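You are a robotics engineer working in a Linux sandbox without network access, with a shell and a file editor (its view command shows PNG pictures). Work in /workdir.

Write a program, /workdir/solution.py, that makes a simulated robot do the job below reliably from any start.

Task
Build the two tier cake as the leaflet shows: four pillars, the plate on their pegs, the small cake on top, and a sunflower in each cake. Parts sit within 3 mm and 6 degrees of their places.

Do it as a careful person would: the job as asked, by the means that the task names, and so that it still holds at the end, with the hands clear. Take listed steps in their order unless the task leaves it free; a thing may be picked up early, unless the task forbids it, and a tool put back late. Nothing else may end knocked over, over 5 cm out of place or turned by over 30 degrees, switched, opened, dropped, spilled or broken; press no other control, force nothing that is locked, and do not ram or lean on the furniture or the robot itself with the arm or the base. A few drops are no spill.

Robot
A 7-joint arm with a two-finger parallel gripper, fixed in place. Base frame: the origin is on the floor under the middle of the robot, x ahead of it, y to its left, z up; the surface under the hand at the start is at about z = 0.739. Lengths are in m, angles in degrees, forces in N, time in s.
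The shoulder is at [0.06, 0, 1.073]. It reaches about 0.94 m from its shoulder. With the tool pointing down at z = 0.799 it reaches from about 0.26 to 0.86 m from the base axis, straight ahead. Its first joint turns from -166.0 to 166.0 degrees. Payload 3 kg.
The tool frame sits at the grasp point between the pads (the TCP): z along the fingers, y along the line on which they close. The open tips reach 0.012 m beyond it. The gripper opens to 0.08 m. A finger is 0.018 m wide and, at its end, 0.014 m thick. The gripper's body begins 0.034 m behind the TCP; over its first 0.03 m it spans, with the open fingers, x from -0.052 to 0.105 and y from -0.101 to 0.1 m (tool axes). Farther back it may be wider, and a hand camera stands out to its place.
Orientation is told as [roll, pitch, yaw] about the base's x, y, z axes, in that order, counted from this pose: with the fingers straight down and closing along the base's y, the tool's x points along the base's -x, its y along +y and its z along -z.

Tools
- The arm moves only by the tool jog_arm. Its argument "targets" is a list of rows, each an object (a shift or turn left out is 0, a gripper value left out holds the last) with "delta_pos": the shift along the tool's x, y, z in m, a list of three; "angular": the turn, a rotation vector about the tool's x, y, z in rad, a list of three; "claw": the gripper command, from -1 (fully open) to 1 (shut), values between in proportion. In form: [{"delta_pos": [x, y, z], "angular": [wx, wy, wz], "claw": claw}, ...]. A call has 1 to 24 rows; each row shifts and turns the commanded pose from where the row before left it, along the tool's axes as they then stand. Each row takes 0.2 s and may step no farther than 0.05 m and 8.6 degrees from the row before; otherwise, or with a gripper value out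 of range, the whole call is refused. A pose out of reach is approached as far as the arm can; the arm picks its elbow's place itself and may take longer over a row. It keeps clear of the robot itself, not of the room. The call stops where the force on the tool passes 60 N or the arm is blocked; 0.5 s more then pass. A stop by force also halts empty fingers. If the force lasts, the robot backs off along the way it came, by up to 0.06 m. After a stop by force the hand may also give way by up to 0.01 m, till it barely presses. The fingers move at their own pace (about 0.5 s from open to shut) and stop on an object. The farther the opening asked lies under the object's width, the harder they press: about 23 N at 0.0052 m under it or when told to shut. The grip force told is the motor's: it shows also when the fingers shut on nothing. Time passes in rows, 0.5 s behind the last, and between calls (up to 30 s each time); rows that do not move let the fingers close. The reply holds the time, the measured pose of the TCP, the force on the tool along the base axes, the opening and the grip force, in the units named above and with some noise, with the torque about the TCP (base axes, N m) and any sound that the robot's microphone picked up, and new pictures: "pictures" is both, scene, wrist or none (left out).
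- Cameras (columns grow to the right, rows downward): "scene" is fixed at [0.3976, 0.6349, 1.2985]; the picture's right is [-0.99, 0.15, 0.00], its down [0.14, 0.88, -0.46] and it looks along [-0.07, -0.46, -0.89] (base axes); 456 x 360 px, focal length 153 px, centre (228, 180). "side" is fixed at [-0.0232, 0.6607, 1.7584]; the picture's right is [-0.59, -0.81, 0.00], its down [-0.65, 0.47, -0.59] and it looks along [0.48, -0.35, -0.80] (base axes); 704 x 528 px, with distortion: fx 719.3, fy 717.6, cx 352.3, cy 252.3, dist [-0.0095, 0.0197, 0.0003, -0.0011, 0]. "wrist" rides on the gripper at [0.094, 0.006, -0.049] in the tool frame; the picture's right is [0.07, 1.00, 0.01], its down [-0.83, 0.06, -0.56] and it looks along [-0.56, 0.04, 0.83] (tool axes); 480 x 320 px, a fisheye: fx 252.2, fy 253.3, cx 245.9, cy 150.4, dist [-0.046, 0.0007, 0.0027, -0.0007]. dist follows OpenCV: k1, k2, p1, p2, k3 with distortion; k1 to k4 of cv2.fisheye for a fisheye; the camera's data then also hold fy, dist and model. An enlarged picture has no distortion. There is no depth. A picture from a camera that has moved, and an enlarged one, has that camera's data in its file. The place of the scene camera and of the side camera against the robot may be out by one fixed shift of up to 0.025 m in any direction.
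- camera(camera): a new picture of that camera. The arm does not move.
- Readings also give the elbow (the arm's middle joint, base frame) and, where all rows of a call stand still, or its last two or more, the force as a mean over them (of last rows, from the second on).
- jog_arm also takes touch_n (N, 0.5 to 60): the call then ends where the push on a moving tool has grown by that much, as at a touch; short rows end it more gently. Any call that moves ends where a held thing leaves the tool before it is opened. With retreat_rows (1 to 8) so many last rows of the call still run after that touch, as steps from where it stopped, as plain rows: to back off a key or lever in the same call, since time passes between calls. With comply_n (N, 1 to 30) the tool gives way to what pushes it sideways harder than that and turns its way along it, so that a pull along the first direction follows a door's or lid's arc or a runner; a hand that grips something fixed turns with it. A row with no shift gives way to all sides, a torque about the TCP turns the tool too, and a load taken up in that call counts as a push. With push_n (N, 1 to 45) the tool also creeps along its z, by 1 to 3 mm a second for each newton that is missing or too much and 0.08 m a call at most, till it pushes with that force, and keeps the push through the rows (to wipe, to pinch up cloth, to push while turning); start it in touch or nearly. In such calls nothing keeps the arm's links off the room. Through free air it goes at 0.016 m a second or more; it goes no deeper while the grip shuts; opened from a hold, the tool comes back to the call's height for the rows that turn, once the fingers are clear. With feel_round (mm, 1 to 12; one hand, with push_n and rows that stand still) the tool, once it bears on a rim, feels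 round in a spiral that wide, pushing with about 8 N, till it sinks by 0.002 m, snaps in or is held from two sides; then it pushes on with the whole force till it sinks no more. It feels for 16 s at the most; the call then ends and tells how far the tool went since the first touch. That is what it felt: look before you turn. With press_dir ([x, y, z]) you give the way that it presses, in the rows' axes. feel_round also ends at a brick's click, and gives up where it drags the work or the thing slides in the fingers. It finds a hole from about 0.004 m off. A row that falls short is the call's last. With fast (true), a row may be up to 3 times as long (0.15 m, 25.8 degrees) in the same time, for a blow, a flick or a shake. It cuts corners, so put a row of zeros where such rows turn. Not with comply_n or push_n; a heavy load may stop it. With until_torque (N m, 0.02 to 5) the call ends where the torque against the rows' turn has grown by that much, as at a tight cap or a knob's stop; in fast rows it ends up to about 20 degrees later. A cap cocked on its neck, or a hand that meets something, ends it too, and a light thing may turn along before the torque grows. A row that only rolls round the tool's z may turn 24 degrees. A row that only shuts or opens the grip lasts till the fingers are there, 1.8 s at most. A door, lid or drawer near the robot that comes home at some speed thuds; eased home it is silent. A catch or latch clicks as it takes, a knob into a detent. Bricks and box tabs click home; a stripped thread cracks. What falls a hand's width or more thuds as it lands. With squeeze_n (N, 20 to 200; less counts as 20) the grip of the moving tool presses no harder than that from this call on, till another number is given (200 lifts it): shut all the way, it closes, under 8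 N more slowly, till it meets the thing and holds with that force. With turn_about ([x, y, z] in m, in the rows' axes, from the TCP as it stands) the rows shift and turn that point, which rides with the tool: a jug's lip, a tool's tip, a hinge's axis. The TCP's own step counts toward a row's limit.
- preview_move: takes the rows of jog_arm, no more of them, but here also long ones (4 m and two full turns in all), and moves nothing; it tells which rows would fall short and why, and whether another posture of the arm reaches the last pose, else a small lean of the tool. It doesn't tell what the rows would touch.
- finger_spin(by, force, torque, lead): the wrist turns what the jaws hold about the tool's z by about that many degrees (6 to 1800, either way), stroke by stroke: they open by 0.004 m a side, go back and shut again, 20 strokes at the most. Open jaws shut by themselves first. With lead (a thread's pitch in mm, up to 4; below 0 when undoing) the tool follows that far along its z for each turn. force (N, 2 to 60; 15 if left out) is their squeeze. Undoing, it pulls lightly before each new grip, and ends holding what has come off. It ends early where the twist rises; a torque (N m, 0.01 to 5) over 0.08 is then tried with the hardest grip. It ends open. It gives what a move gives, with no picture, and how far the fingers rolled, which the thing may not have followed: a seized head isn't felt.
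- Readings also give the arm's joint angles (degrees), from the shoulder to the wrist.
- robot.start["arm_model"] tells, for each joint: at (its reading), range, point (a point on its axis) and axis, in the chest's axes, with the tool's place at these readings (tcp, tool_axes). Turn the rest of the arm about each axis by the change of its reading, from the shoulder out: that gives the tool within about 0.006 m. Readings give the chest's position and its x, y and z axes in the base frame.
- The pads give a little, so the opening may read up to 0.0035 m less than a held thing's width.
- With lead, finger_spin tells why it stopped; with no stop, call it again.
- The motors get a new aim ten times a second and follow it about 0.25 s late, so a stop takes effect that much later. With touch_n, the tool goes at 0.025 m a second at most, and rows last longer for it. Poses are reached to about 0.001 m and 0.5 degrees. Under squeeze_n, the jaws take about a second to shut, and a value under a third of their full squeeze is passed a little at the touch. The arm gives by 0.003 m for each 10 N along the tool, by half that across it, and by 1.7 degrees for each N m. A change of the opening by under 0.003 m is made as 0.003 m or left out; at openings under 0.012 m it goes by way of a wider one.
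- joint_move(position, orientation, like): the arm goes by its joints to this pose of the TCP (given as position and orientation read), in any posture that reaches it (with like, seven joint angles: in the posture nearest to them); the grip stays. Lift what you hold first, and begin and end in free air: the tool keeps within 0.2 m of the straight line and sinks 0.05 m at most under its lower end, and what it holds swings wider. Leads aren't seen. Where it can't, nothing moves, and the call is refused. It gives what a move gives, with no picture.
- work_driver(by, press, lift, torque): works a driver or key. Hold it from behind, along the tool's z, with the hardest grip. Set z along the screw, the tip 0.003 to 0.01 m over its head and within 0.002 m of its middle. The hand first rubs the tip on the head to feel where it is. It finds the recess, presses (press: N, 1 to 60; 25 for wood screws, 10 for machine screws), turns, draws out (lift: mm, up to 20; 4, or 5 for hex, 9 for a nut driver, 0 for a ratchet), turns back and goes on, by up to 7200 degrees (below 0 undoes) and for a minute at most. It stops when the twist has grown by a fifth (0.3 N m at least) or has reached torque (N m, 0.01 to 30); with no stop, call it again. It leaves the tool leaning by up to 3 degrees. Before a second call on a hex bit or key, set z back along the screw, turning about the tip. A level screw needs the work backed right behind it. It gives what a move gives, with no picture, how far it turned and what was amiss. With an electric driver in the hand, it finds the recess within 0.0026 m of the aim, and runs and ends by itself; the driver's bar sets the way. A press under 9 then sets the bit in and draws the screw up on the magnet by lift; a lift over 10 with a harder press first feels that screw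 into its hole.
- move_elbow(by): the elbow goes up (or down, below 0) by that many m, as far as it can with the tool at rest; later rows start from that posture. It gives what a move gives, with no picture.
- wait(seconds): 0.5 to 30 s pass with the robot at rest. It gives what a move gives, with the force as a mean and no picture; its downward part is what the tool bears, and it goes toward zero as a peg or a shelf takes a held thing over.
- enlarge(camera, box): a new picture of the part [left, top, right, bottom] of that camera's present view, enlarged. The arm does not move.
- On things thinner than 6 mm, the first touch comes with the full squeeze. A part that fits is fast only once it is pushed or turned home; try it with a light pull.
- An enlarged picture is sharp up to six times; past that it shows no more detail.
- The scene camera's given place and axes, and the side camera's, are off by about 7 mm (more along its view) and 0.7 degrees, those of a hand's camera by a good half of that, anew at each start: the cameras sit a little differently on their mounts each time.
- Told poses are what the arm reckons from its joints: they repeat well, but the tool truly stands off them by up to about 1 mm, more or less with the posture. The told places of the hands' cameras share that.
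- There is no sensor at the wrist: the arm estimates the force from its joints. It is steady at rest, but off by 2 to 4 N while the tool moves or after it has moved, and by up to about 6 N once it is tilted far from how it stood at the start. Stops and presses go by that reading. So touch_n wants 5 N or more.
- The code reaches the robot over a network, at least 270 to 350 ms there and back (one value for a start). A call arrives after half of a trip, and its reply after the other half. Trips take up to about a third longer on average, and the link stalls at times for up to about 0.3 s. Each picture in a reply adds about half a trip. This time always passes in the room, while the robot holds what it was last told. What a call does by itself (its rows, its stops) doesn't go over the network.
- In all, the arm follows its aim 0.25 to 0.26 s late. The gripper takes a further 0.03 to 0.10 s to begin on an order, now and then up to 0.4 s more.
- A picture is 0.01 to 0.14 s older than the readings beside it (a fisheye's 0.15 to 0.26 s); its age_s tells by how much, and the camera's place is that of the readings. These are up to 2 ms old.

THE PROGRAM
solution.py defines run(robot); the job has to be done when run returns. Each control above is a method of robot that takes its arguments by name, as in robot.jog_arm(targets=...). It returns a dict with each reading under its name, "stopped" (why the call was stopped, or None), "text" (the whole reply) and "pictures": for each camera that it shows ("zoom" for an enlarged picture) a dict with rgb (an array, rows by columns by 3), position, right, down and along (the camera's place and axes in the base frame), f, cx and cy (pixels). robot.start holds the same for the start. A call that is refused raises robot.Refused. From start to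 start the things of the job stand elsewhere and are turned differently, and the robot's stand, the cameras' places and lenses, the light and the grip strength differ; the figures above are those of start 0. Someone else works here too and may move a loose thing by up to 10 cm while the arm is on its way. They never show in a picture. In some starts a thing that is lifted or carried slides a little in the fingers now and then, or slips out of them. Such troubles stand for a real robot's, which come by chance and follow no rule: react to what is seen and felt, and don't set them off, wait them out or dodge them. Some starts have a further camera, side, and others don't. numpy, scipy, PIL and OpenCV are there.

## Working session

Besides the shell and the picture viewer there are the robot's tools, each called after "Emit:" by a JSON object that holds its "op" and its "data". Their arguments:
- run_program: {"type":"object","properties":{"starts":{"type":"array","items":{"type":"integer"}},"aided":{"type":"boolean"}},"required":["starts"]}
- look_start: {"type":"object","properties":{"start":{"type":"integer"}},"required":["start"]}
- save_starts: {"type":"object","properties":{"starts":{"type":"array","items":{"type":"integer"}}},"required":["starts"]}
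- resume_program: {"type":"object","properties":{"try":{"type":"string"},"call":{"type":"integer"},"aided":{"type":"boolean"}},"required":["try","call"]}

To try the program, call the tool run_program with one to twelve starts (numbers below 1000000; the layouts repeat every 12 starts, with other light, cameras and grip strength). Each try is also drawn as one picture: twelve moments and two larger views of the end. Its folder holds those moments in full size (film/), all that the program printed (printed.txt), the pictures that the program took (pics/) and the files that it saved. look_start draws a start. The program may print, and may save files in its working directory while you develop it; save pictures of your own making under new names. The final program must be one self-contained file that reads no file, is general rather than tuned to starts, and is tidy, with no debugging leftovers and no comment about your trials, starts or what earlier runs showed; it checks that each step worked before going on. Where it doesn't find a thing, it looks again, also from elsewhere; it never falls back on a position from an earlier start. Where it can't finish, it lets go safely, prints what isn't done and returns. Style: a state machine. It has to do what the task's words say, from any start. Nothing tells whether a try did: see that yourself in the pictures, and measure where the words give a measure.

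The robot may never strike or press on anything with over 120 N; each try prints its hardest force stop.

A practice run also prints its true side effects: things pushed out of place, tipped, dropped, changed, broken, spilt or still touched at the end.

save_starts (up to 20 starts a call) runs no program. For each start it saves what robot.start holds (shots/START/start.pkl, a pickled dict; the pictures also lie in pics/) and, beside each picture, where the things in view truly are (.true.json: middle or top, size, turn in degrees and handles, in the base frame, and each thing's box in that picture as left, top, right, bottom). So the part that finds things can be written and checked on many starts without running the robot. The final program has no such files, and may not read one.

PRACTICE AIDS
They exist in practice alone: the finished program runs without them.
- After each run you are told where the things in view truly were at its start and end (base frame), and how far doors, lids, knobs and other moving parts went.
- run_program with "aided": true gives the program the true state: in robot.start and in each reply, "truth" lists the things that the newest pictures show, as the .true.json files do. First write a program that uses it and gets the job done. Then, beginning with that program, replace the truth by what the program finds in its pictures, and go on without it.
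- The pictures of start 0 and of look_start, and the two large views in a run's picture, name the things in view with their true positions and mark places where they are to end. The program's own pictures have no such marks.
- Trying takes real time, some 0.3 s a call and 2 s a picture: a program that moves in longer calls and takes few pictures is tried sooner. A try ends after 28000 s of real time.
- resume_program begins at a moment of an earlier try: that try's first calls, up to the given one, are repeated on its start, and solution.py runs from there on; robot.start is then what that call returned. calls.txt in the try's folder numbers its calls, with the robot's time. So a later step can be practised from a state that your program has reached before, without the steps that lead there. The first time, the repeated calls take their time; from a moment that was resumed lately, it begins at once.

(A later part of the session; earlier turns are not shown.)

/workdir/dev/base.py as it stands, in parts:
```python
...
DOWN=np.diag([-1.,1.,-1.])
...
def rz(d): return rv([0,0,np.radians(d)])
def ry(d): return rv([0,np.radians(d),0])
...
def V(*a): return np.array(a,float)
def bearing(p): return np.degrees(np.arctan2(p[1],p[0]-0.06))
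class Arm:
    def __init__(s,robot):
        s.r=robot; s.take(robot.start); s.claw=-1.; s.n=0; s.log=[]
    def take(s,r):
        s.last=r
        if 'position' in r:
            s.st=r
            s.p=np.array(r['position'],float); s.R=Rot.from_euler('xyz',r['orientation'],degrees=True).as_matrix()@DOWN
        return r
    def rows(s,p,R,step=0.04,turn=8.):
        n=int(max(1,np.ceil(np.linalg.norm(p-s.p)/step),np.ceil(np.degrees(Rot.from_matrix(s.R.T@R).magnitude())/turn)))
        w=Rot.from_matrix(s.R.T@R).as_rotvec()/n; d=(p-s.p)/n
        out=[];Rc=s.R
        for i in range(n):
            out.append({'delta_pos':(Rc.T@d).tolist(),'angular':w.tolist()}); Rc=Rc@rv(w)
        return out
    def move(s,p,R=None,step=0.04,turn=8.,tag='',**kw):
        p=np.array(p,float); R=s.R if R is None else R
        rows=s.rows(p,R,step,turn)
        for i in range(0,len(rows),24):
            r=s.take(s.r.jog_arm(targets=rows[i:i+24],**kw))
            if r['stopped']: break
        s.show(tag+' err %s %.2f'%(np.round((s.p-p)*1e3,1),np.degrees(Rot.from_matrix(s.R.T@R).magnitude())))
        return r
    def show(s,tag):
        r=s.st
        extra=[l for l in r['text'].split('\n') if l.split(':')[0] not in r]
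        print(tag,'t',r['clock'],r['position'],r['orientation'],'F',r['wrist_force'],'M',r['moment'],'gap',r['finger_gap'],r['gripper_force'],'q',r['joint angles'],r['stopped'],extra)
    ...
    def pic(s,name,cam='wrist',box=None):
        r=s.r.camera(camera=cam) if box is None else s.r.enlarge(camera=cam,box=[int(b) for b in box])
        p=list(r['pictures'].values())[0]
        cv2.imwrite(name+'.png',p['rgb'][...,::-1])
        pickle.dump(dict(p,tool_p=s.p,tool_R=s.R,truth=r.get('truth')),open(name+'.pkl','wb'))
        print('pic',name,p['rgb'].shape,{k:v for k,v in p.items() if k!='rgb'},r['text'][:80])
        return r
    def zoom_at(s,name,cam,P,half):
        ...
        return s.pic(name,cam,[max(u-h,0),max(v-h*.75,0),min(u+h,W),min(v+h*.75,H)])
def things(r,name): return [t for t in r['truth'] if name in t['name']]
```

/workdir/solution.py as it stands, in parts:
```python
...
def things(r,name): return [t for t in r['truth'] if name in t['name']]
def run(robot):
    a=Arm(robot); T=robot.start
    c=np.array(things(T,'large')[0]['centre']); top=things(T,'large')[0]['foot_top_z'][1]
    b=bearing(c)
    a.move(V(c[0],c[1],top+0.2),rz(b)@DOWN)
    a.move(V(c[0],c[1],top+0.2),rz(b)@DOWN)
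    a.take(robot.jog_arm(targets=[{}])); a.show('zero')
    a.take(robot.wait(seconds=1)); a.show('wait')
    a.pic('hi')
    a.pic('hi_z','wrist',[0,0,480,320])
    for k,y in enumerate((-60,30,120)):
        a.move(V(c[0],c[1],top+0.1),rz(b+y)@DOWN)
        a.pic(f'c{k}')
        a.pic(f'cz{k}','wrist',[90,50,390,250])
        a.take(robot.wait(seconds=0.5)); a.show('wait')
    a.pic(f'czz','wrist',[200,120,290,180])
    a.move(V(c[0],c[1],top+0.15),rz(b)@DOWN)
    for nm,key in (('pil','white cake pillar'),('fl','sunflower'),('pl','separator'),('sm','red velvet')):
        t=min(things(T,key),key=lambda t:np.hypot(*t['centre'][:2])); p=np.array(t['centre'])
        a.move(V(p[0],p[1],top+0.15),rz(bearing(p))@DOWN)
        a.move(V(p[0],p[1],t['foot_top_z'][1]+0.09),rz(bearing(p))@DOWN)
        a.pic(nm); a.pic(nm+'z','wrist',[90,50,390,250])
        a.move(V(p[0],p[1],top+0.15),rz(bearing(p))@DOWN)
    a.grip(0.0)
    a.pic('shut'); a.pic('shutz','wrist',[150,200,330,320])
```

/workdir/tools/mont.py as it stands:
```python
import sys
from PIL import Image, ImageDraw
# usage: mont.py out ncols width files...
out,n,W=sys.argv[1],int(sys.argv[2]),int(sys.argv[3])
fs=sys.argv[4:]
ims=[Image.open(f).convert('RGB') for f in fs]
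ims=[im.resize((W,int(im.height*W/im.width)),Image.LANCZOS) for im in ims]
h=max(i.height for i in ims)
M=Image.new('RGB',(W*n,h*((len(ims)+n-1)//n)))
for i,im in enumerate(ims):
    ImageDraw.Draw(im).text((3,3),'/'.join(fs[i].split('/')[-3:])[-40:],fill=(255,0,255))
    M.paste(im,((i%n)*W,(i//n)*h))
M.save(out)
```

Emit:
{"op": "run_program", "data": {"starts": [0], "aided": true}}

```text
start 0: the program ran to its end; ended at 61 s after 43 calls; force stops 0; side effects: none; picture: runs/004_start0/film.png
truly, at the start (base frame, m): large lemon ring cake middle [0.454, 0.202, 0.789], turned -96.0 degrees; white cake pillar middle [0.306, 0.417, 0.796], turned 109.0 degrees; white cake pillar middle [0.358, 0.433, 0.796], turned -37.0 degrees; white cake pillar middle [0.41, 0.448, 0.796], turned -4.0 degrees; white cake pillar middle [0.462, 0.464, 0.796], turned 155.0 degrees; sunflower pick middle [0.585, 0.542, 0.766], turned 171.0 degrees; white separator plate middle [0.575, -0.087, 0.759], turned -82.0 degrees; red velvet top tier middle [0.386, -0.138, 0.797], turned 104.0 degrees; sunflower pick middle [0.571, 0.72, 0.766], turned -130.0 degrees; round riser middle [0.375, -0.129, 0.754], turned -88.0 degrees; leaflet middle [0.788, -0.047, 0.864], turned -86.0 degrees
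truly, at the end (base frame, m): large lemon ring cake middle [0.454, 0.202, 0.789], turned -96.0 degrees; white cake pillar middle [0.306, 0.417, 0.796], turned 109.0 degrees; white cake pillar middle [0.358, 0.433, 0.796], turned -37.0 degrees; white cake pillar middle [0.41, 0.448, 0.796], turned -4.0 degrees; white cake pillar middle [0.462, 0.464, 0.796], turned 155.0 degrees; sunflower pick middle [0.585, 0.542, 0.766], turned 171.0 degrees; white separator plate middle [0.575, -0.087, 0.759], turned -82.0 degrees; red velvet top tier middle [0.386, -0.138, 0.797], turned 104.0 degrees; sunflower pick middle [0.571, 0.72, 0.766], turned -130.0 degrees; round riser middle [0.375, -0.129, 0.754], turned -88.0 degrees; leaflet middle [0.788, -0.047, 0.864], turned -86.0 degrees
n': array([ 0.4821, -0.0651,  0.9183]), 'right': array([ 0.0929,  0.9957, -0.0066]), 'down': array([ 0.8277, -0.0735,  0.5563]), 'along': array([ 0.5534, -0.0573, -0.831 ]), 'f': 320.3, 'cx': 252.8, 'cy': 240.5, 'age_s': 0.169} 1.27 times; it has an f, cx and cy of its own
 err [-1.   0.6 -0.5] 0.17 t 52.5 [0.574, -0.0864, 0.9875] [0.1, 0.1, -9.5] F [1.5, 1.0, -1.0] M [-0.01, 0.37, -0.06] gap 0.08 0.0 q [-12.8, 1.5, 3.2, 129.8, 0.0, 48.7, -0.1] None []
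 err [-0.5  0.3  0.1] 0.25 t 54.5 [0.3855, -0.1377, 0.9881] [0.0, -0.2, -23.1] F [0.6, 1.4, -0.4] M [0.03, 0.22, -0.14] gap 0.08 0.0 q [-21.6, -28.1, -1.4, 160.1, -0.8, 47.7, 0.8] None []
 err [0.2 0.3 0.2] 0.15 t 55.8 [0.3862, -0.1377, 0.9162] [-0.1, -0.1, -23.0] F [-0.1, 0.3, 0.5] M [0.03, 0.11, 0.06] gap 0.08 0.1 q [-21.4, -17.0, -1.6, 163.8, -1.0, 33.1, 0.8] None []
pic sm (320, 480, 3) {'position': array([ 0.3005, -0.0949,  0.9651]), 'right': array([ 0.323 ,  0.9463, -0.0099]), 'down': array([ 0.7855, -0.2622,  0.5604]), 'along': array([ 0.5278, -0.1889, -0.8281]), 'f': 252.2, 'cx': 245.9, 'cy': 150.4, 'fy': 253.3, 'dist': array([-0.046 ,  0.0007,  0.0027, -0.0007]), 'model': 'fisheye', 'age_s': 0.169} taken
pic smz (480, 480, 3) {'position': array([ 0.3005, -0.0949,  0.9651]), 'right': array([ 0.323 ,  0.9463, -0.0099]), 'down': array([ 0.7854, -0.2622,  0.5606]), 'along': array([ 0.528, -0.189, -0.828]), 'f': 320.3, 'cx': 252.8, 'cy': 240.5, 'age_s': 0.197} 1.27 times; it has an f, cx and cy of its own
 err [0.2 0.4 0.1] 0.21 t 58.1 [0.3862, -0.1376, 0.9881] [-0.2, 0.0, -23.0] F [0.0, -0.4, -0.7] M [0.11, 0.09, -0.06] gap 0.08 0.1 q [-21.4, -27.8, -1.5, 159.9, -1.2, 48.0, 1.1] None []
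grip 0.0000 t 59.6 [0.3862, -0.1376, 0.9881] [-0.2, 0.1, -23.0] F [0.0, -0.3, -0.3] M [0.16, 0.09, 0.03] gap 0.0 15.3 q [-21.4, -27.8, -1.5, 159.8, -1.2, 48.0, 1.1] None []
pic shut (320, 480, 3) {'position': array([ 0.3008, -0.0949,  1.0371]), 'right': array([ 0.3227,  0.9464, -0.0114]), 'down': array([ 0.7879, -0.2619,  0.5574]), 'along': array([ 0.5246, -0.1888, -0.8301]), 'f': 252.2, 'cx': 245.9, 'cy': 150.4, 'fy': 253.3, 'dist': array([-0.046 ,  0.0007,  0.0027, -0.0007]), 'model': 'fisheye', 'age_s': 0.197} taken
pic shutz (480, 480, 3) {'position': array([ 0.3008, -0.0949,  1.0371]), 'right': array([ 0.3227,  0.9464, -0.0114]), 'down': array([ 0.7879, -0.2619,  0.5574]), 'along': array([ 0.5246, -0.1888, -0.8301]), 'f': 515.3, 'cx': 257.7, 'cy': -38.6, 'age_s': 0.169} 2.04 times; it has an f, cx and cy of its own
```

```bash
cd /workdir; D=$(ls -d runs/* | tail -1); cat $D/printed.txt | cut -c1-420; python3 tools/mont.py /tmp/a.png 4 480 $D/{hi,hi_z,c0,cz0,c1,cz1,cz2,czz,pil,pilz,fl,flz,pl,plz,sm,smz,shut,shutz}.png
```

```text
 err [-0.5  0.6  0.3] 0.28 t 2.3 [0.4535, 0.2026, 1.0383] [-0.1, 0.1, 26.9] F [0.0, -0.4, 0.3] M [0.15, 0.01, -0.06] gap 0.08 0.0 q [11.5, -16.3, 15.3, 140.9, 5.0, 55.1, -3.6] None []
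 err [ 0.7 -0.7  0.2] 0.28 t 3.3 [0.4547, 0.2013, 1.0382] [0.0, 0.1, 27.4] F [-0.2, 0.0, -0.5] M [-0.01, -0.04, 0.0] gap 0.08 0.0 q [11.5, -16.2, 15.1, 140.9, 5.0, 55.0, -4.3] None []
zero t 4.4 [0.4546, 0.2011, 1.0383] [-0.1, 0.1, 27.4] F [-0.2, 0.4, -0.4] M [-0.1, 0.0, 0.0] gap 0.08 0.1 q [11.5, -16.3, 15.0, 140.9, 5.0, 55.0, -4.3] None []
wait t 6.2 [0.4546, 0.2011, 1.0383] [-0.1, 0.1, 27.4] F [-0.2, 0.4, -0.4] M [-0.1, 0.0, 0.0] gap 0.08 0.0 q [11.5, -16.3, 15.0, 140.9, 5.0, 55.0, -4.3] None []
pic hi (320, 480, 3) {'position': array([0.3673, 0.1626, 1.0875]), 'right': array([-0.5233,  0.8521, -0.0096]), 'down': array([0.7053, 0.4395, 0.5562]), 'along': array([ 0.4782,  0.2842, -0.831 ]), 'f': 252.2, 'cx': 245.9, 'cy': 150.4, 'fy': 253.3, 'dist': array([-0.046 ,  0.0007,  0.0027, -0.0007]), 'model': 'fisheye', 'age_s': 0.168} taken
pic hi_z (480, 480, 3) {'position': array([0.3673, 0.1626, 1.0875]), 'right': array([-0.5233,  0.8521, -0.0097]), 'down': array([0.7053, 0.4395, 0.5562]), 'along': array([ 0.4782,  0.2842, -0.831 ]), 'f': 111.9, 'cx': 239.8, 'cy': 239.8, 'age_s': 0.173} 0.44 times; it has an f, cx and cy of its own
 err [ 0.3  0.2 -0.4] 0.33 t 9.8 [0.4543, 0.2022, 0.9376] [0.0, 0.3, -33.0] F [-0.1, 0.4, -0.5] M [-0.1, -0.09, 0.0] gap 0.08 0.0 q [4.8, -5.7, 22.6, 147.0, 3.9, 38.5, 57.2] None []
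pic c0 (320, 480, 3) {'position': array([0.3775, 0.2586, 0.9871]), 'right': array([ 0.4786,  0.878 , -0.0078]), 'down': array([ 0.7325, -0.3944,  0.5549]), 'along': array([ 0.4841, -0.2713, -0.8318]), 'f': 252.2, 'cx': 245.9, 'cy': 150.4, 'fy': 253.3, 'dist': array([-0.046 ,  0.0007,  0.0027, -0.0007]), 'model': 'fisheye', 'age_s': 0.191} taken
pic cz0 (480, 480, 3) {'position': array([0.3775, 0.2586, 0.9872]), 'right': array([ 0.478 ,  0.8783, -0.0076]), 'down': array([ 0.7326, -0.394 ,  0.5551]), 'along': array([ 0.4846, -0.2709, -0.8317]), 'f': 320.3, 'cx': 252.8, 'cy': 240.5, 'age_s': 0.196} 1.27 times; it has an f, cx and cy of its own
wait t 12.2 [0.4543, 0.2023, 0.938] [0.0, 0.3, -32.8] F [-0.2, 0.5, -0.7] M [-0.09, -0.13, -0.03] gap 0.08 0.1 q [4.9, -5.8, 22.6, 147.0, 3.9, 38.5, 57.0] None []
 err [ 0.3  0.4 -0.1] 0.15 t 15.6 [0.4543, 0.2024, 0.9379] [-0.1, -0.1, 57.2] F [-0.1, 0.6, -0.7] M [0.13, -0.05, -0.07] gap 0.08 0.1 q [10.8, -5.6, 16.6, 147.2, 2.7, 38.1, -31.9] None []
pic c1 (320, 480, 3) {'position': array([0.3974, 0.1256, 0.9868]), 'right': array([-0.8775,  0.4795, -0.0089]), 'down': array([0.3934, 0.7304, 0.5583]), 'along': array([ 0.2742,  0.4864, -0.8296]), 'f': 252.2, 'cx': 245.9, 'cy': 150.4, 'fy': 253.3, 'dist': array([-0.046 ,  0.0007,  0.0027, -0.0007]), 'model': 'fisheye', 'age_s': 0.178} taken
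pic cz1 (480, 480, 3) {'position': array([0.3973, 0.1256, 0.9868]), 'right': array([-0.8773,  0.4799, -0.0089]), 'down': array([0.3937, 0.7302, 0.5584]), 'along': array([ 0.2744,  0.4863, -0.8296]), 'f': 320.3, 'cx': 252.8, 'cy': 240.5, 'age_s': 0.169} 1.27 times; it has an f, cx and cy of its own
wait t 18.1 [0.4542, 0.2024, 0.9378] [0.0, -0.1, 57.1] F [-0.1, 0.7, -0.6] M [0.12, -0.05, -0.09] gap 0.08 0.0 q [10.8, -5.6, 16.6, 147.2, 2.7, 38.1, -31.9] None []
 err [ 0.3  0.4 -0.4] 0.34 t 21.4 [0.4543, 0.2024, 0.9376] [-0.2, -0.1, 147.4] F [0.6, 2.1, -0.6] M [-0.1, 0.1, -0.08] gap 0.08 0.1 q [16.4, -5.5, 10.9, 147.2, 2.0, 38.0, -121.7] None []
pic c2 (320, 480, 3) {'position': array([0.5312, 0.1457, 0.9866]), 'right': array([-0.4786, -0.878 , -0.0099]), 'down': array([-0.7313,  0.3924,  0.558 ]), 'along': array([-0.4859,  0.2742, -0.8298]), 'f': 252.2, 'cx': 245.9, 'cy': 150.4, 'fy': 253.3, 'dist': array([-0.046 ,  0.0007,  0.0027, -0.0007]), 'model': 'fisheye', 'age_s': 0.173} taken
pic cz2 (480, 480, 3) {'position': array([0.5312, 0.1455, 0.9866]), 'right': array([-0.4794, -0.8775, -0.01  ]), 'down': array([-0.7309,  0.393 ,  0.5579]), 'along': array([-0.4856,  0.2747, -0.8298]), 'f': 320.3, 'cx': 252.8, 'cy': 240.5, 'age_s': 0.167} 1.27 times; it has an f, cx and cy of its own
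wait t 23.8 [0.4543, 0.2023, 0.9377] [-0.2, -0.1, 147.2] F [0.6, 2.0, -0.5] M [-0.1, 0.08, -0.09] gap 0.08 0.1 q [16.3, -5.5, 11.0, 147.2, 2.0, 38.0, -121.5] None []
pic czz (480, 480, 3) {'position': array([0.5312, 0.1455, 0.9866]), 'right': array([-0.4795, -0.8775, -0.01  ]), 'down': array([-0.7309,  0.3931,  0.5579]), 'along': array([-0.4856,  0.2748, -0.8299]), 'f': 1320.8, 'cx': 244.9, 'cy': 241.8, 'age_s': 0.173} 5.24 times; it has an f, cx and cy of its own
 err [-0.7  0.8 -0.4] 0.63 t 28.5 [0.4533, 0.2028, 0.9876] [-0.6, -0.2, 27.2] F [0.5, 1.0, -0.7] M [-0.06, 0.16, -0.14] gap 0.08 0.0 q [7.4, -12.1, 20.1, 144.9, 4.9, 46.4, -3.5] None []
 err [ 1.2 -1.   1.2] 0.39 t 31.5 [0.3072, 0.416, 0.9892] [0.2, -0.2, 59.2] F [0.0, 0.4, 1.1] M [-0.06, -0.09, -0.16] gap 0.08 0.1 q [23.6, -5.7, 35.5, 137.2, 4.7, 47.4, -3.5] None []
 err [ 0.5  0.7 -0.3] 0.33 t 32.8 [0.3065, 0.4177, 0.9357] [-0.1, 0.2, 59.7] F [0.1, 0.7, -0.8] M [-0.02, 0.04, -0.05] gap 0.08 0.0 q [23.4, 1.7, 36.0, 139.1, -1.7, 39.7, 0.9] None []
pic pil (320, 480, 3) {'position': array([0.2534, 0.3384, 0.9854]), 'right': array([-0.8981,  0.4397, -0.0087]), 'down': array([0.3618, 0.75  , 0.5537]), 'along': array([ 0.25  ,  0.4942, -0.8327]), 'f': 252.2, 'cx': 245.9, 'cy': 150.4, 'fy': 253.3, 'dist': array([-0.046 ,  0.0007,  0.0027, -0.0007]), 'model': 'fisheye', 'age_s': 0.195} taken
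pic pilz (480, 480, 3) {'position': array([0.2534, 0.3384, 0.9855]), 'right': array([-0.8981,  0.4397, -0.0087]), 'down': array([0.3618, 0.75  , 0.5537]), 'along': array([ 0.25  ,  0.4942, -0.8327]), 'f': 320.3, 'cx': 252.8, 'cy': 240.5, 'age_s': 0.18} 1.27 times; it has an f, cx and cy of its own
 err [-0.8 -0.4  0.4] 0.31 t 35.3 [0.3052, 0.4166, 0.9884] [0.0, 0.2, 59.7] F [2.0, 0.2, -0.5] M [0.02, 0.38, -0.05] gap 0.08 0.1 q [23.7, -5.6, 35.7, 137.0, 4.4, 47.7, -3.4] None []
 err [ 0.6 -1.   0.9] 0.22 t 38.5 [0.5856, 0.541, 0.9889] [0.1, -0.2, 45.9] F [0.1, 0.3, -1.5] M [0.09, 0.15, -0.2] gap 0.08 0.1 q [29.9, 45.7, 25.2, 66.2, -18.7, 71.7, 8.2] None []
 err [-0.7  0.3 -0.2] 0.11 t 40.1 [0.5843, 0.5423, 0.8828] [0.0, 0.0, 45.8] F [1.1, 0.3, 0.7] M [-0.02, 0.22, -0.07] gap 0.08 0.0 q [30.6, 52.1, 22.9, 70.6, -20.5, 61.1, 9.6] None []
pic fl (320, 480, 3) {'position': array([0.5139, 0.4777, 0.9315]), 'right': array([-0.7663,  0.6425, -0.0078]), 'down': array([0.5301, 0.639 , 0.5574]), 'along': array([ 0.3631,  0.4229, -0.8302]), 'f': 252.2, 'cx': 245.9, 'cy': 150.4, 'fy': 253.3, 'dist': array([-0.046 ,  0.0007,  0.0027, -0.0007]), 'model': 'fisheye', 'age_s': 0.177} taken
pic flz (480, 480, 3) {'position': array([0.5139, 0.4777, 0.9317]), 'right': array([-0.7663,  0.6424, -0.008 ]), 'down': array([0.53  , 0.639 , 0.5574]), 'along': array([ 0.3632,  0.4229, -0.8302]), 'f': 320.3, 'cx': 252.8, 'cy': 240.5, 'age_s': 0.188} 1.27 times; it has an f, cx and cy of its own
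 err [ 0.4 -0.1 -1.5] 0.11 t 43.4 [0.5854, 0.5419, 0.9865] [0.0, 0.0, 45.8] F [-0.5, 0.6, -0.8] M [0.02, -0.05, 0.05] gap 0.08 0.1 q [30.7, 45.9, 24.1, 65.7, -18.0, 71.8, 7.9] None []
 err [ 0.5 -0.1  0.1] 0.17 t 47.5 [0.5755, -0.0871, 0.9881] [0.1, 0.1, -9.5] F [0.5, 1.7, -0.1] M [-0.1, 0.1, -0.14] gap 0.08 0.0 q [-13.3, 1.7, 3.8, 129.5, -0.1, 48.8, 0.0] None []
 err [0.1 0.4 0.9] 0.17 t 49.9 [0.5751, -0.0866, 0.8689] [0.1, 0.1, -9.5] F [0.9, 0.9, -0.3] M [0.01, 0.28, -0.18] gap 0.08 0.0 q [-12.8, 14.8, 3.1, 133.0, -1.3, 32.3, 0.9] None []
pic pl (320, 480, 3) {'position': array([ 0.4821, -0.0651,  0.9183]), 'right': array([ 0.093 ,  0.9957, -0.0066]), 'down': array([ 0.8277, -0.0735,  0.5563]), 'along': array([ 0.5534, -0.0573, -0.8309]), 'f': 252.2, 'cx': 245.9, 'cy': 150.4, 'fy': 253.3, 'dist': array([-0.046 ,  0.0007,  0.0027, -0.0007]), 'model': 'fisheye', 'age_s': 0.198} taken
pic plz (480, 480, 3) {'position': array([ 0.4821, -0.0651,  0.9183]), 'right': array([ 0.0929,  0.9957, -0.0066]), 'down': array([ 0.8277, -0.0735,  0.5563]), 'along': array([ 0.5534, -0.0573, -0.831 ]), 'f': 320.3, 'cx': 252.8, 'cy': 240.5, 'age_s': 0.169} 1.27 times; it has an f, cx and cy of its own
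 err [-1.   0.6 -0.5] 0.17 t 52.5 [0.574, -0.0864, 0.9875] [0.1, 0.1, -9.5] F [1.5, 1.0, -1.0] M [-0.01, 0.37, -0.06] gap 0.08 0.0 q [-12.8, 1.5, 3.2, 129.8, 0.0, 48.7, -0.1] None []
 err [-0.5  0.3  0.1] 0.25 t 54.5 [0.3855, -0.1377, 0.9881] [0.0, -0.2, -23.1] F [0.6, 1.4, -0.4] M [0.03, 0.22, -0.14] gap 0.08 0.0 q [-21.6, -28.1, -1.4, 160.1, -0.8, 47.7, 0.8] None []
 err [0.2 0.3 0.2] 0.15 t 55.8 [0.3862, -0.1377, 0.9162] [-0.1, -0.1, -23.0] F [-0.1, 0.3, 0.5] M [0.03, 0.11, 0.06] gap 0.08 0.1 q [-21.4, -17.0, -1.6, 163.8, -1.0, 33.1, 0.8] None []
pic sm (320, 480, 3) {'position': array([ 0.3005, -0.0949,  0.9651]), 'right': array([ 0.323 ,  0.9463, -0.0099]), 'down': array([ 0.7855, -0.2622,  0.5604]), 'along': array([ 0.5278, -0.1889, -0.8281]), 'f': 252.2, 'cx': 245.9, 'cy': 150.4, 'fy': 253.3, 'dist': array([-0.046 ,  0.0007,  0.0027, -0.0007]), 'model': 'fisheye', 'age_s': 0.169} taken
pic smz (480, 480, 3) {'position': array([ 0.3005, -0.0949,  0.9651]), 'right': array([ 0.323 ,  0.9463, -0.0099]), 'down': array([ 0.7854, -0.2622,  0.5606]), 'along': array([ 0.528, -0.189, -0.828]), 'f': 320.3, 'cx': 252.8, 'cy': 240.5, 'age_s': 0.197} 1.27 times; it has an f, cx and cy of its own
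 err [0.2 0.4 0.1] 0.21 t 58.1 [0.3862, -0.1376, 0.9881] [-0.2, 0.0, -23.0] F [0.0, -0.4, -0.7] M [0.11, 0.09, -0.06] gap 0.08 0.1 q [-21.4, -27.8, -1.5, 159.9, -1.2, 48.0, 1.1] None []
grip 0.0000 t 59.6 [0.3862, -0.1376, 0.9881] [-0.2, 0.1, -23.0] F [0.0, -0.3, -0.3] M [0.16, 0.09, 0.03] gap 0.0 15.3 q [-21.4, -27.8, -1.5, 159.8, -1.2, 48.0, 1.1] None []
pic shut (320, 480, 3) {'position': array([ 0.3008, -0.0949,  1.0371]), 'right': array([ 0.3227,  0.9464, -0.0114]), 'down': array([ 0.7879, -0.2619,  0.5574]), 'along': array([ 0.5246, -0.1888, -0.8301]), 'f': 252.2, 'cx': 245.9, 'cy': 150.4, 'fy': 253.3, 'dist': array([-0.046 ,  0.0007,  0.0027, -0.0007]), 'model': 'fisheye', 'age_s': 0.197} taken
pic shutz (480, 480, 3) {'position': array([ 0.3008, -0.0949,  1.0371]), 'right': array([ 0.3227,  0.9464, -0.0114]), 'down': array([ 0.7879, -0.2619,  0.5574]), 'along': array([ 0.5246, -0.1888, -0.8301]), 'f': 515.3, 'cx': 257.7, 'cy': -38.6, 'age_s': 0.169} 2.04 times; it has an f, cx and cy of its own
```

View /tmp/a.png

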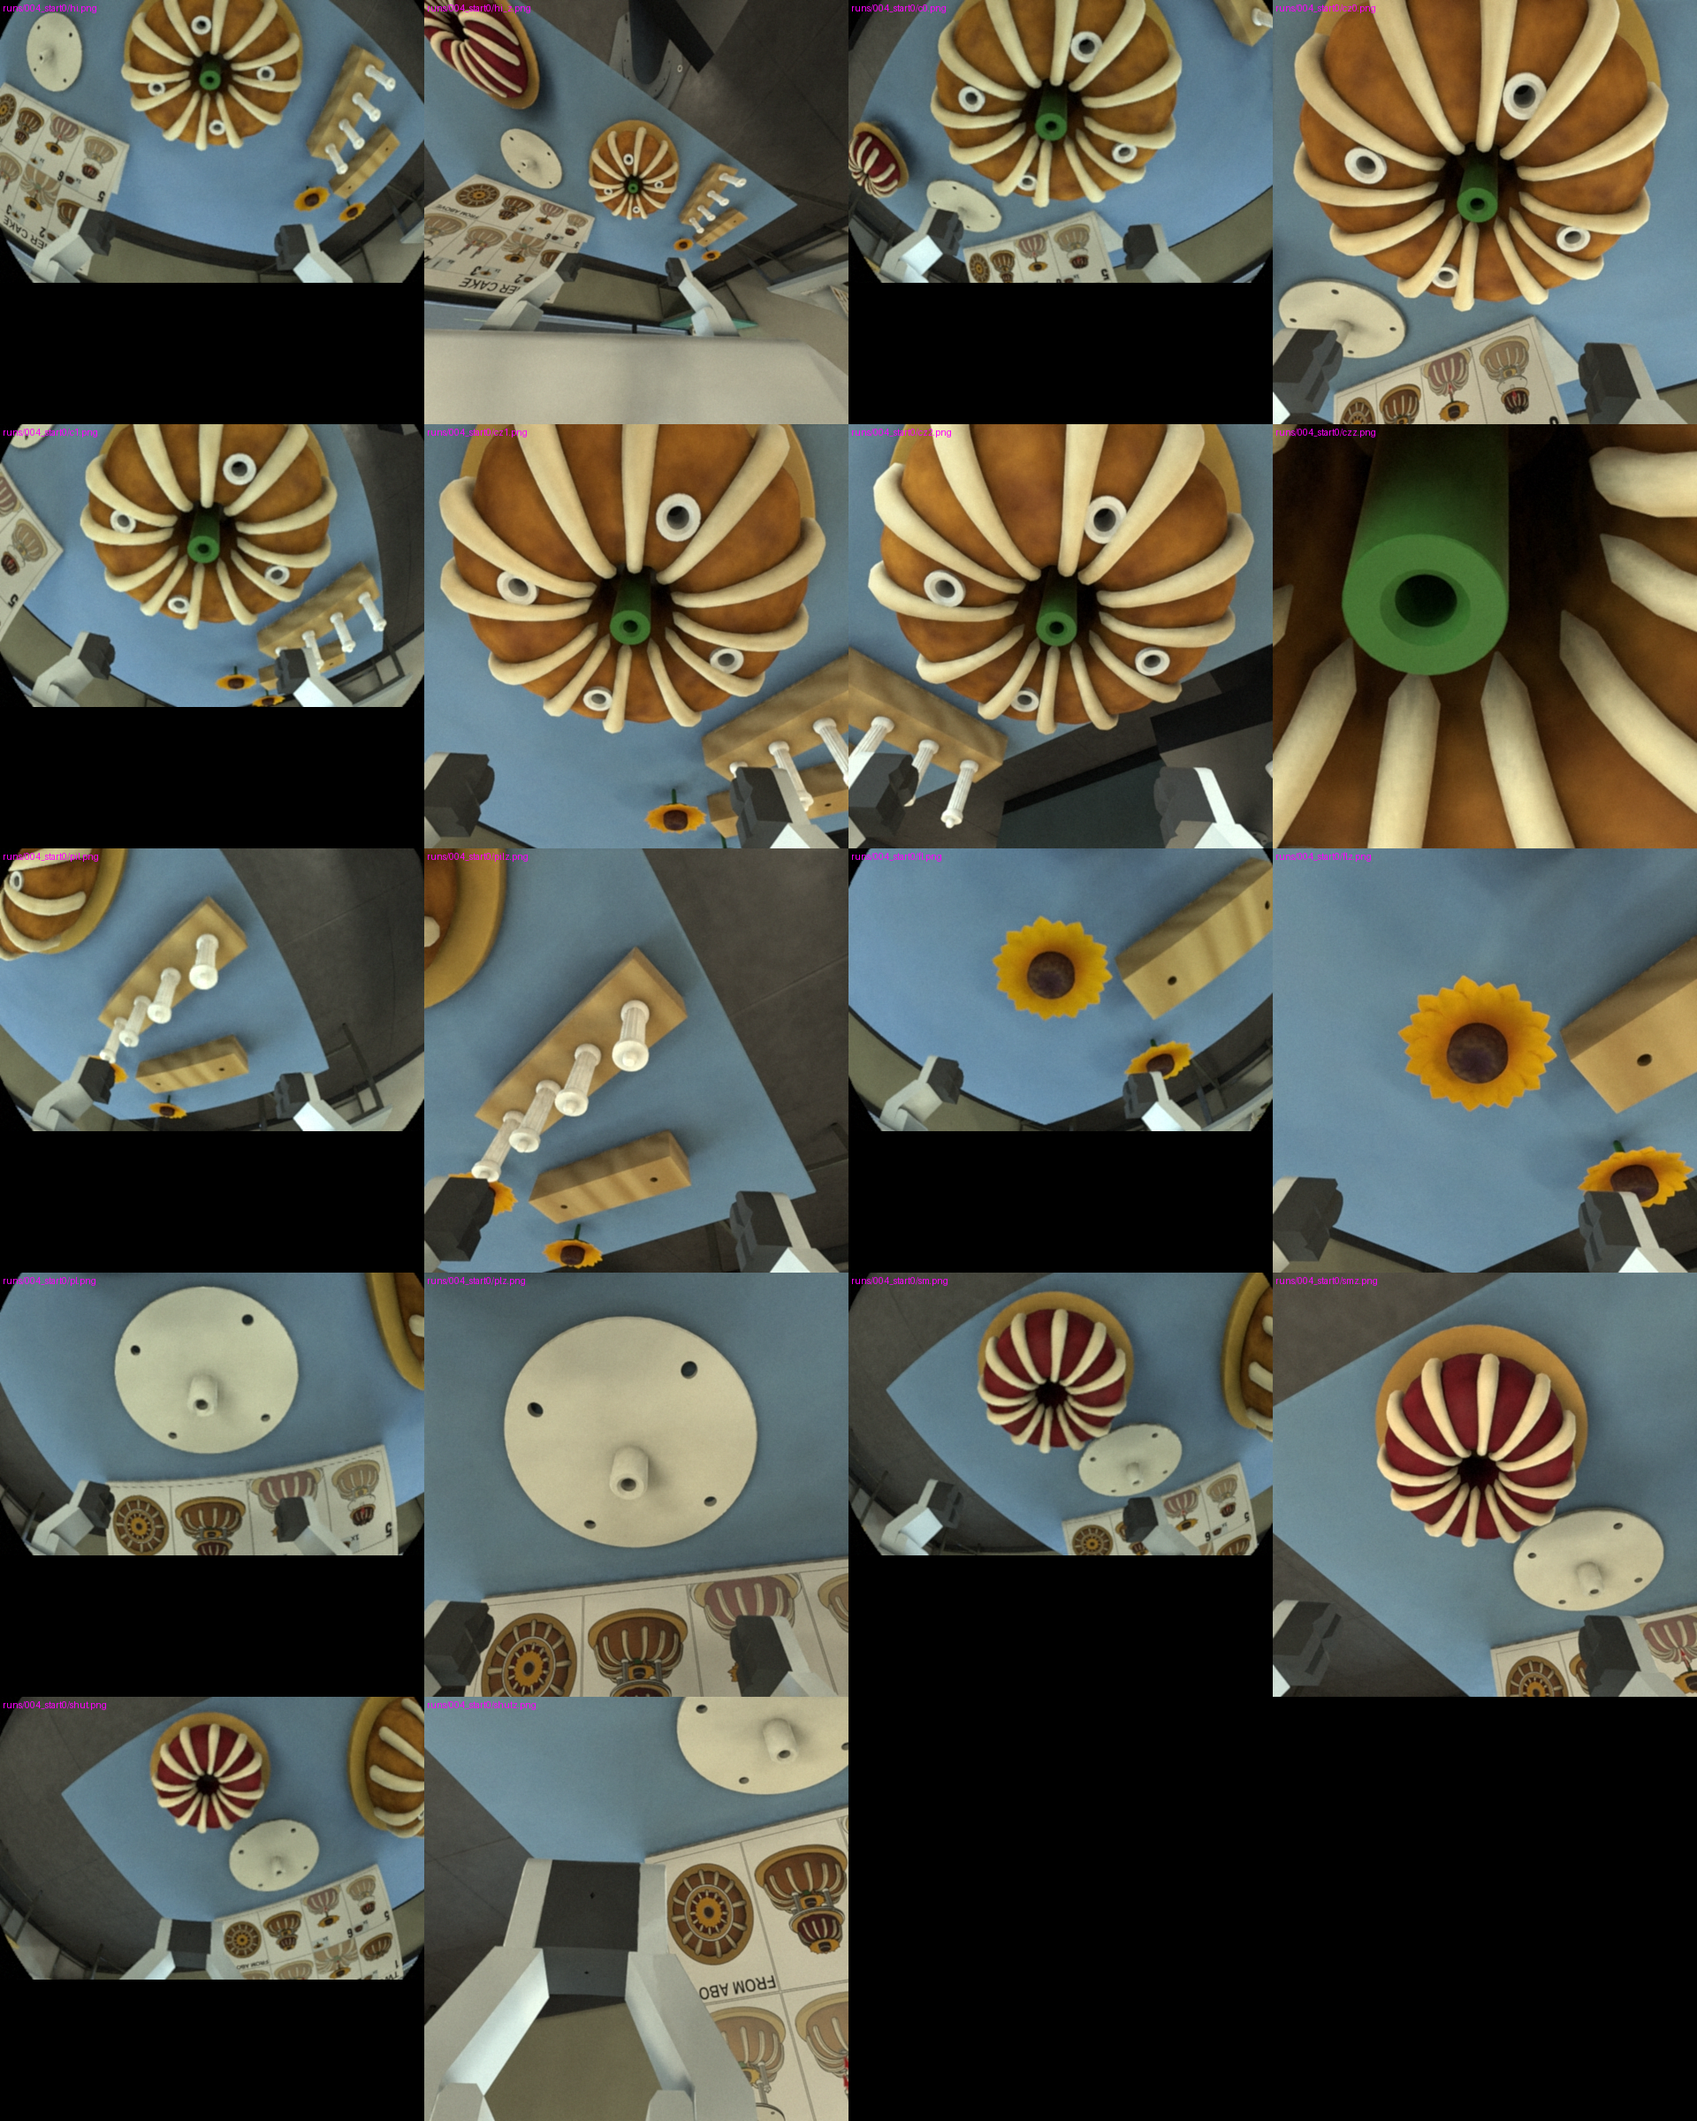

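```bash
cd /workdir && python3 - <<'E'
s=open('dev/base.py').read()
s=s.replace("s.r=robot; s.take(robot.start);","s.r=robot; s.take(robot.start); s.cp,s.cR=s.p,s.R;")
s=s.replace("""        n=int(max(1,np.ceil(np.linalg.norm(p-s.p)/step),np.ceil(np.degrees(Rot.from_matrix(s.R.T@R).magnitude())/turn)))
        w=Rot.from_matrix(s.R.T@R).as_rotvec()/n; d=(p-s.p)/n
        out=[];Rc=s.R""","""        n=int(max(1,np.ceil(np.linalg.norm(p-s.cp)/step),np.ceil(np.degrees(Rot.from_matrix(s.cR.T@R).magnitude())/turn)))
        w=Rot.from_matrix(s.cR.T@R).as_rotvec()/n; d=(p-s.cp)/n
        out=[];Rc=s.cR""")
s=s.replace("R=s.R if R is None else R","R=s.cR if R is None else R")
s=s.replace("        s.show(tag+' err","        s.cp,s.cR=(s.p,s.R) if r['stopped'] else (p,R)\n        s.show(tag+' err")
s=s.replace("        print('pic',name,p['rgb'].shape,{k:v for k,v in p.items() if k!='rgb'},r['text'][:80])\n","")
s=s.replace("def things(","""    def wz(s,name,P,half):
        c=s.r.start['pictures']['wrist']; R0=Rot.from_euler('xyz',s.r.start['orientation'],degrees=True).as_matrix()@DOWN
        C=s.R@R0.T@np.array([c['right'],c['down'],c['along']]).T; o=s.p+s.R@R0.T@(c['position']-np.array(s.r.start['position']))
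        d=C.T@(np.array(P)-o); rr=np.hypot(d[0],d[1]); th=np.arctan2(rr,d[2]); k=c['dist']
        td=th*(1+k[0]*th**2+k[1]*th**4); u=c['cx']+c['f']*td*d[0]/rr; v=c['cy']+c['fy']*td*d[1]/rr
        h=c['f']*np.arctan(half/np.linalg.norm(d))
        return s.pic(name,'wrist',[max(u-h,0),max(v-h,0),min(u+h,480),min(v+h,320)])
    def view(s,P,az,el,dist):
        # tool pose from which the camera looks at P along azimuth az, el degrees below level
        R=rz(az)@ry(-(56-el))@DOWN
        d=rz(az)@V(np.cos(np.radians(el)),0,-np.sin(np.radians(el)))
        return np.array(P)-dist*d-R@V(.094,0,-.049),R
def things(""")
s+='''
def run(robot):
    try: main(robot)
    finally: print('\\n'*3100)
'''
open('dev/base.py','w').write(s)
E
cat > dev/e2.py <<'E'
def main(robot):
    a=Arm(robot); T=robot.start
    c=np.array(things(T,'large')[0]['centre']); top=things(T,'large')[0]['foot_top_z'][1]; tz=things(T,'large')[0]['foot_top_z'][0]
    b=bearing(c); H=top+0.13
    for k,y in enumerate((-100,-10,80,170)):
        if k==0: a.move(V(c[0],c[1],H),rz(b)@DOWN)
        a.move(V(c[0],c[1],top+0.1),rz(b+y)@DOWN); a.take(robot.wait(seconds=1))
        a.wz(f'cake{k}',V(c[0],c[1],top),0.085)
        a.wz(f'tube{k}',V(c[0],c[1],top),0.025)
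        q=V(c[0],c[1],top)+rz(39+90*(k+1))@V(.066,0,-0.005)
        a.wz(f'sock{k}',q,0.025)
    a.move(V(c[0],c[1],H),rz(b+60)@DOWN)
    def orbit(nm,p,ys,h,half,off=0,tilt=0):
        for k,y in enumerate(ys):
            R=rz(y)@ry(-tilt)@DOWN; q=p+rz(y)@V(-off,0,h)
            a.move(V(*a.cp[:2],max(H-0.05,a.cp[2]))); a.move(V(q[0],q[1],max(H-0.05,q[2])),R); a.move(q,R); a.take(robot.wait(seconds=1))
            a.wz(f'{nm}{k}',p,half)
    p=V(0.462,0.464,0.81)
    orbit('pil',p,(150,60,-30),0.08,0.045)
    orbit('pils',p,(-60,),0.01,0.05,off=0.07,tilt=10)
    p=V(0.585,0.542,0.775)
    orbit('fl',p,(-30,60,150),0.06,0.055)
    orbit('fls',p-V(0,0,.008),(170,),0.01,0.05,off=0.12,tilt=20)
    a.move(V(*a.cp[:2],H)); a.move(V(0.5,0.3,H),rz(60)@DOWN);  a.move(V(0.5,0.0,H),rz(0)@DOWN)
    p=V(0.575,-0.087,0.75)
    orbit('pl',p,(0,-60,60),0.12,0.095)
    orbit('post',p+V(0,0,.015),(0,),0.06,0.03)
    p=V(0.386,-0.138,0.79)
    orbit('sm',p,(-100,-10,80),0.12,0.09)
    orbit('smtop',p,(80,),0.14,0.04,off=-0.07,tilt=-12)
    a.move(V(*a.cp[:2],H))
    orbit('sms',p,(80,),0.0,0.09,off=0.13,tilt=22)
E
cat dev/base.py dev/e2.py > solution.py
```

```text
(no output)
```

Emit:
{"op": "run_program", "data": {"starts": [0], "aided": true}}

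```text
start 0: the program ran to its end; ended at 177 s after 111 calls; force stops 0; side effects: none; picture: runs/005_start0/film.png
truly, at the start (base frame, m): large lemon ring cake middle [0.454, 0.202, 0.789], turned -96.0 degrees; white cake pillar middle [0.306, 0.417, 0.796], turned 109.0 degrees; white cake pillar middle [0.358, 0.433, 0.796], turned -37.0 degrees; white cake pillar middle [0.41, 0.448, 0.796], turned -4.0 degrees; white cake pillar middle [0.462, 0.464, 0.796], turned 155.0 degrees; sunflower pick middle [0.585, 0.542, 0.766], turned 171.0 degrees; white separator plate middle [0.575, -0.087, 0.759], turned -82.0 degrees; red velvet top tier middle [0.386, -0.138, 0.797], turned 104.0 degrees; sunflower pick middle [0.571, 0.72, 0.766], turned -130.0 degrees; round riser middle [0.375, -0.129, 0.754], turned -88.0 degrees; leaflet middle [0.788, -0.047, 0.864], turned -86.0 degrees
truly, at the end (base frame, m): large lemon ring cake middle [0.454, 0.202, 0.789], turned -96.0 degrees; white cake pillar middle [0.306, 0.417, 0.796], turned 109.0 degrees; white cake pillar middle [0.358, 0.433, 0.796], turned -37.0 degrees; white cake pillar middle [0.41, 0.448, 0.796], turned -4.0 degrees; white cake pillar middle [0.462, 0.464, 0.796], turned 155.0 degrees; sunflower pick middle [0.585, 0.542, 0.766], turned 171.0 degrees; white separator plate middle [0.575, -0.087, 0.759], turned -82.0 degrees; red velvet top tier middle [0.386, -0.138, 0.797], turned 104.0 degrees; sunflower pick middle [0.571, 0.72, 0.766], turned -130.0 degrees; round riser middle [0.375, -0.129, 0.754], turned -88.0 degrees; leaflet middle [0.788, -0.047, 0.864], turned -86.0 degrees
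```

```bash
cd /workdir; D=$(ls -d runs/* | tail -1); grep -v 'None \[\]' $D/printed.txt | grep . | cut -c1-420; python3 tools/mont.py /tmp/a.png 4 480 $D/{cake0,sock0,pil0,pils0,fl0,fls0,pl0,post0,sm0,smtop0,sms0,tube1}.png
```

```text
(no output)
```

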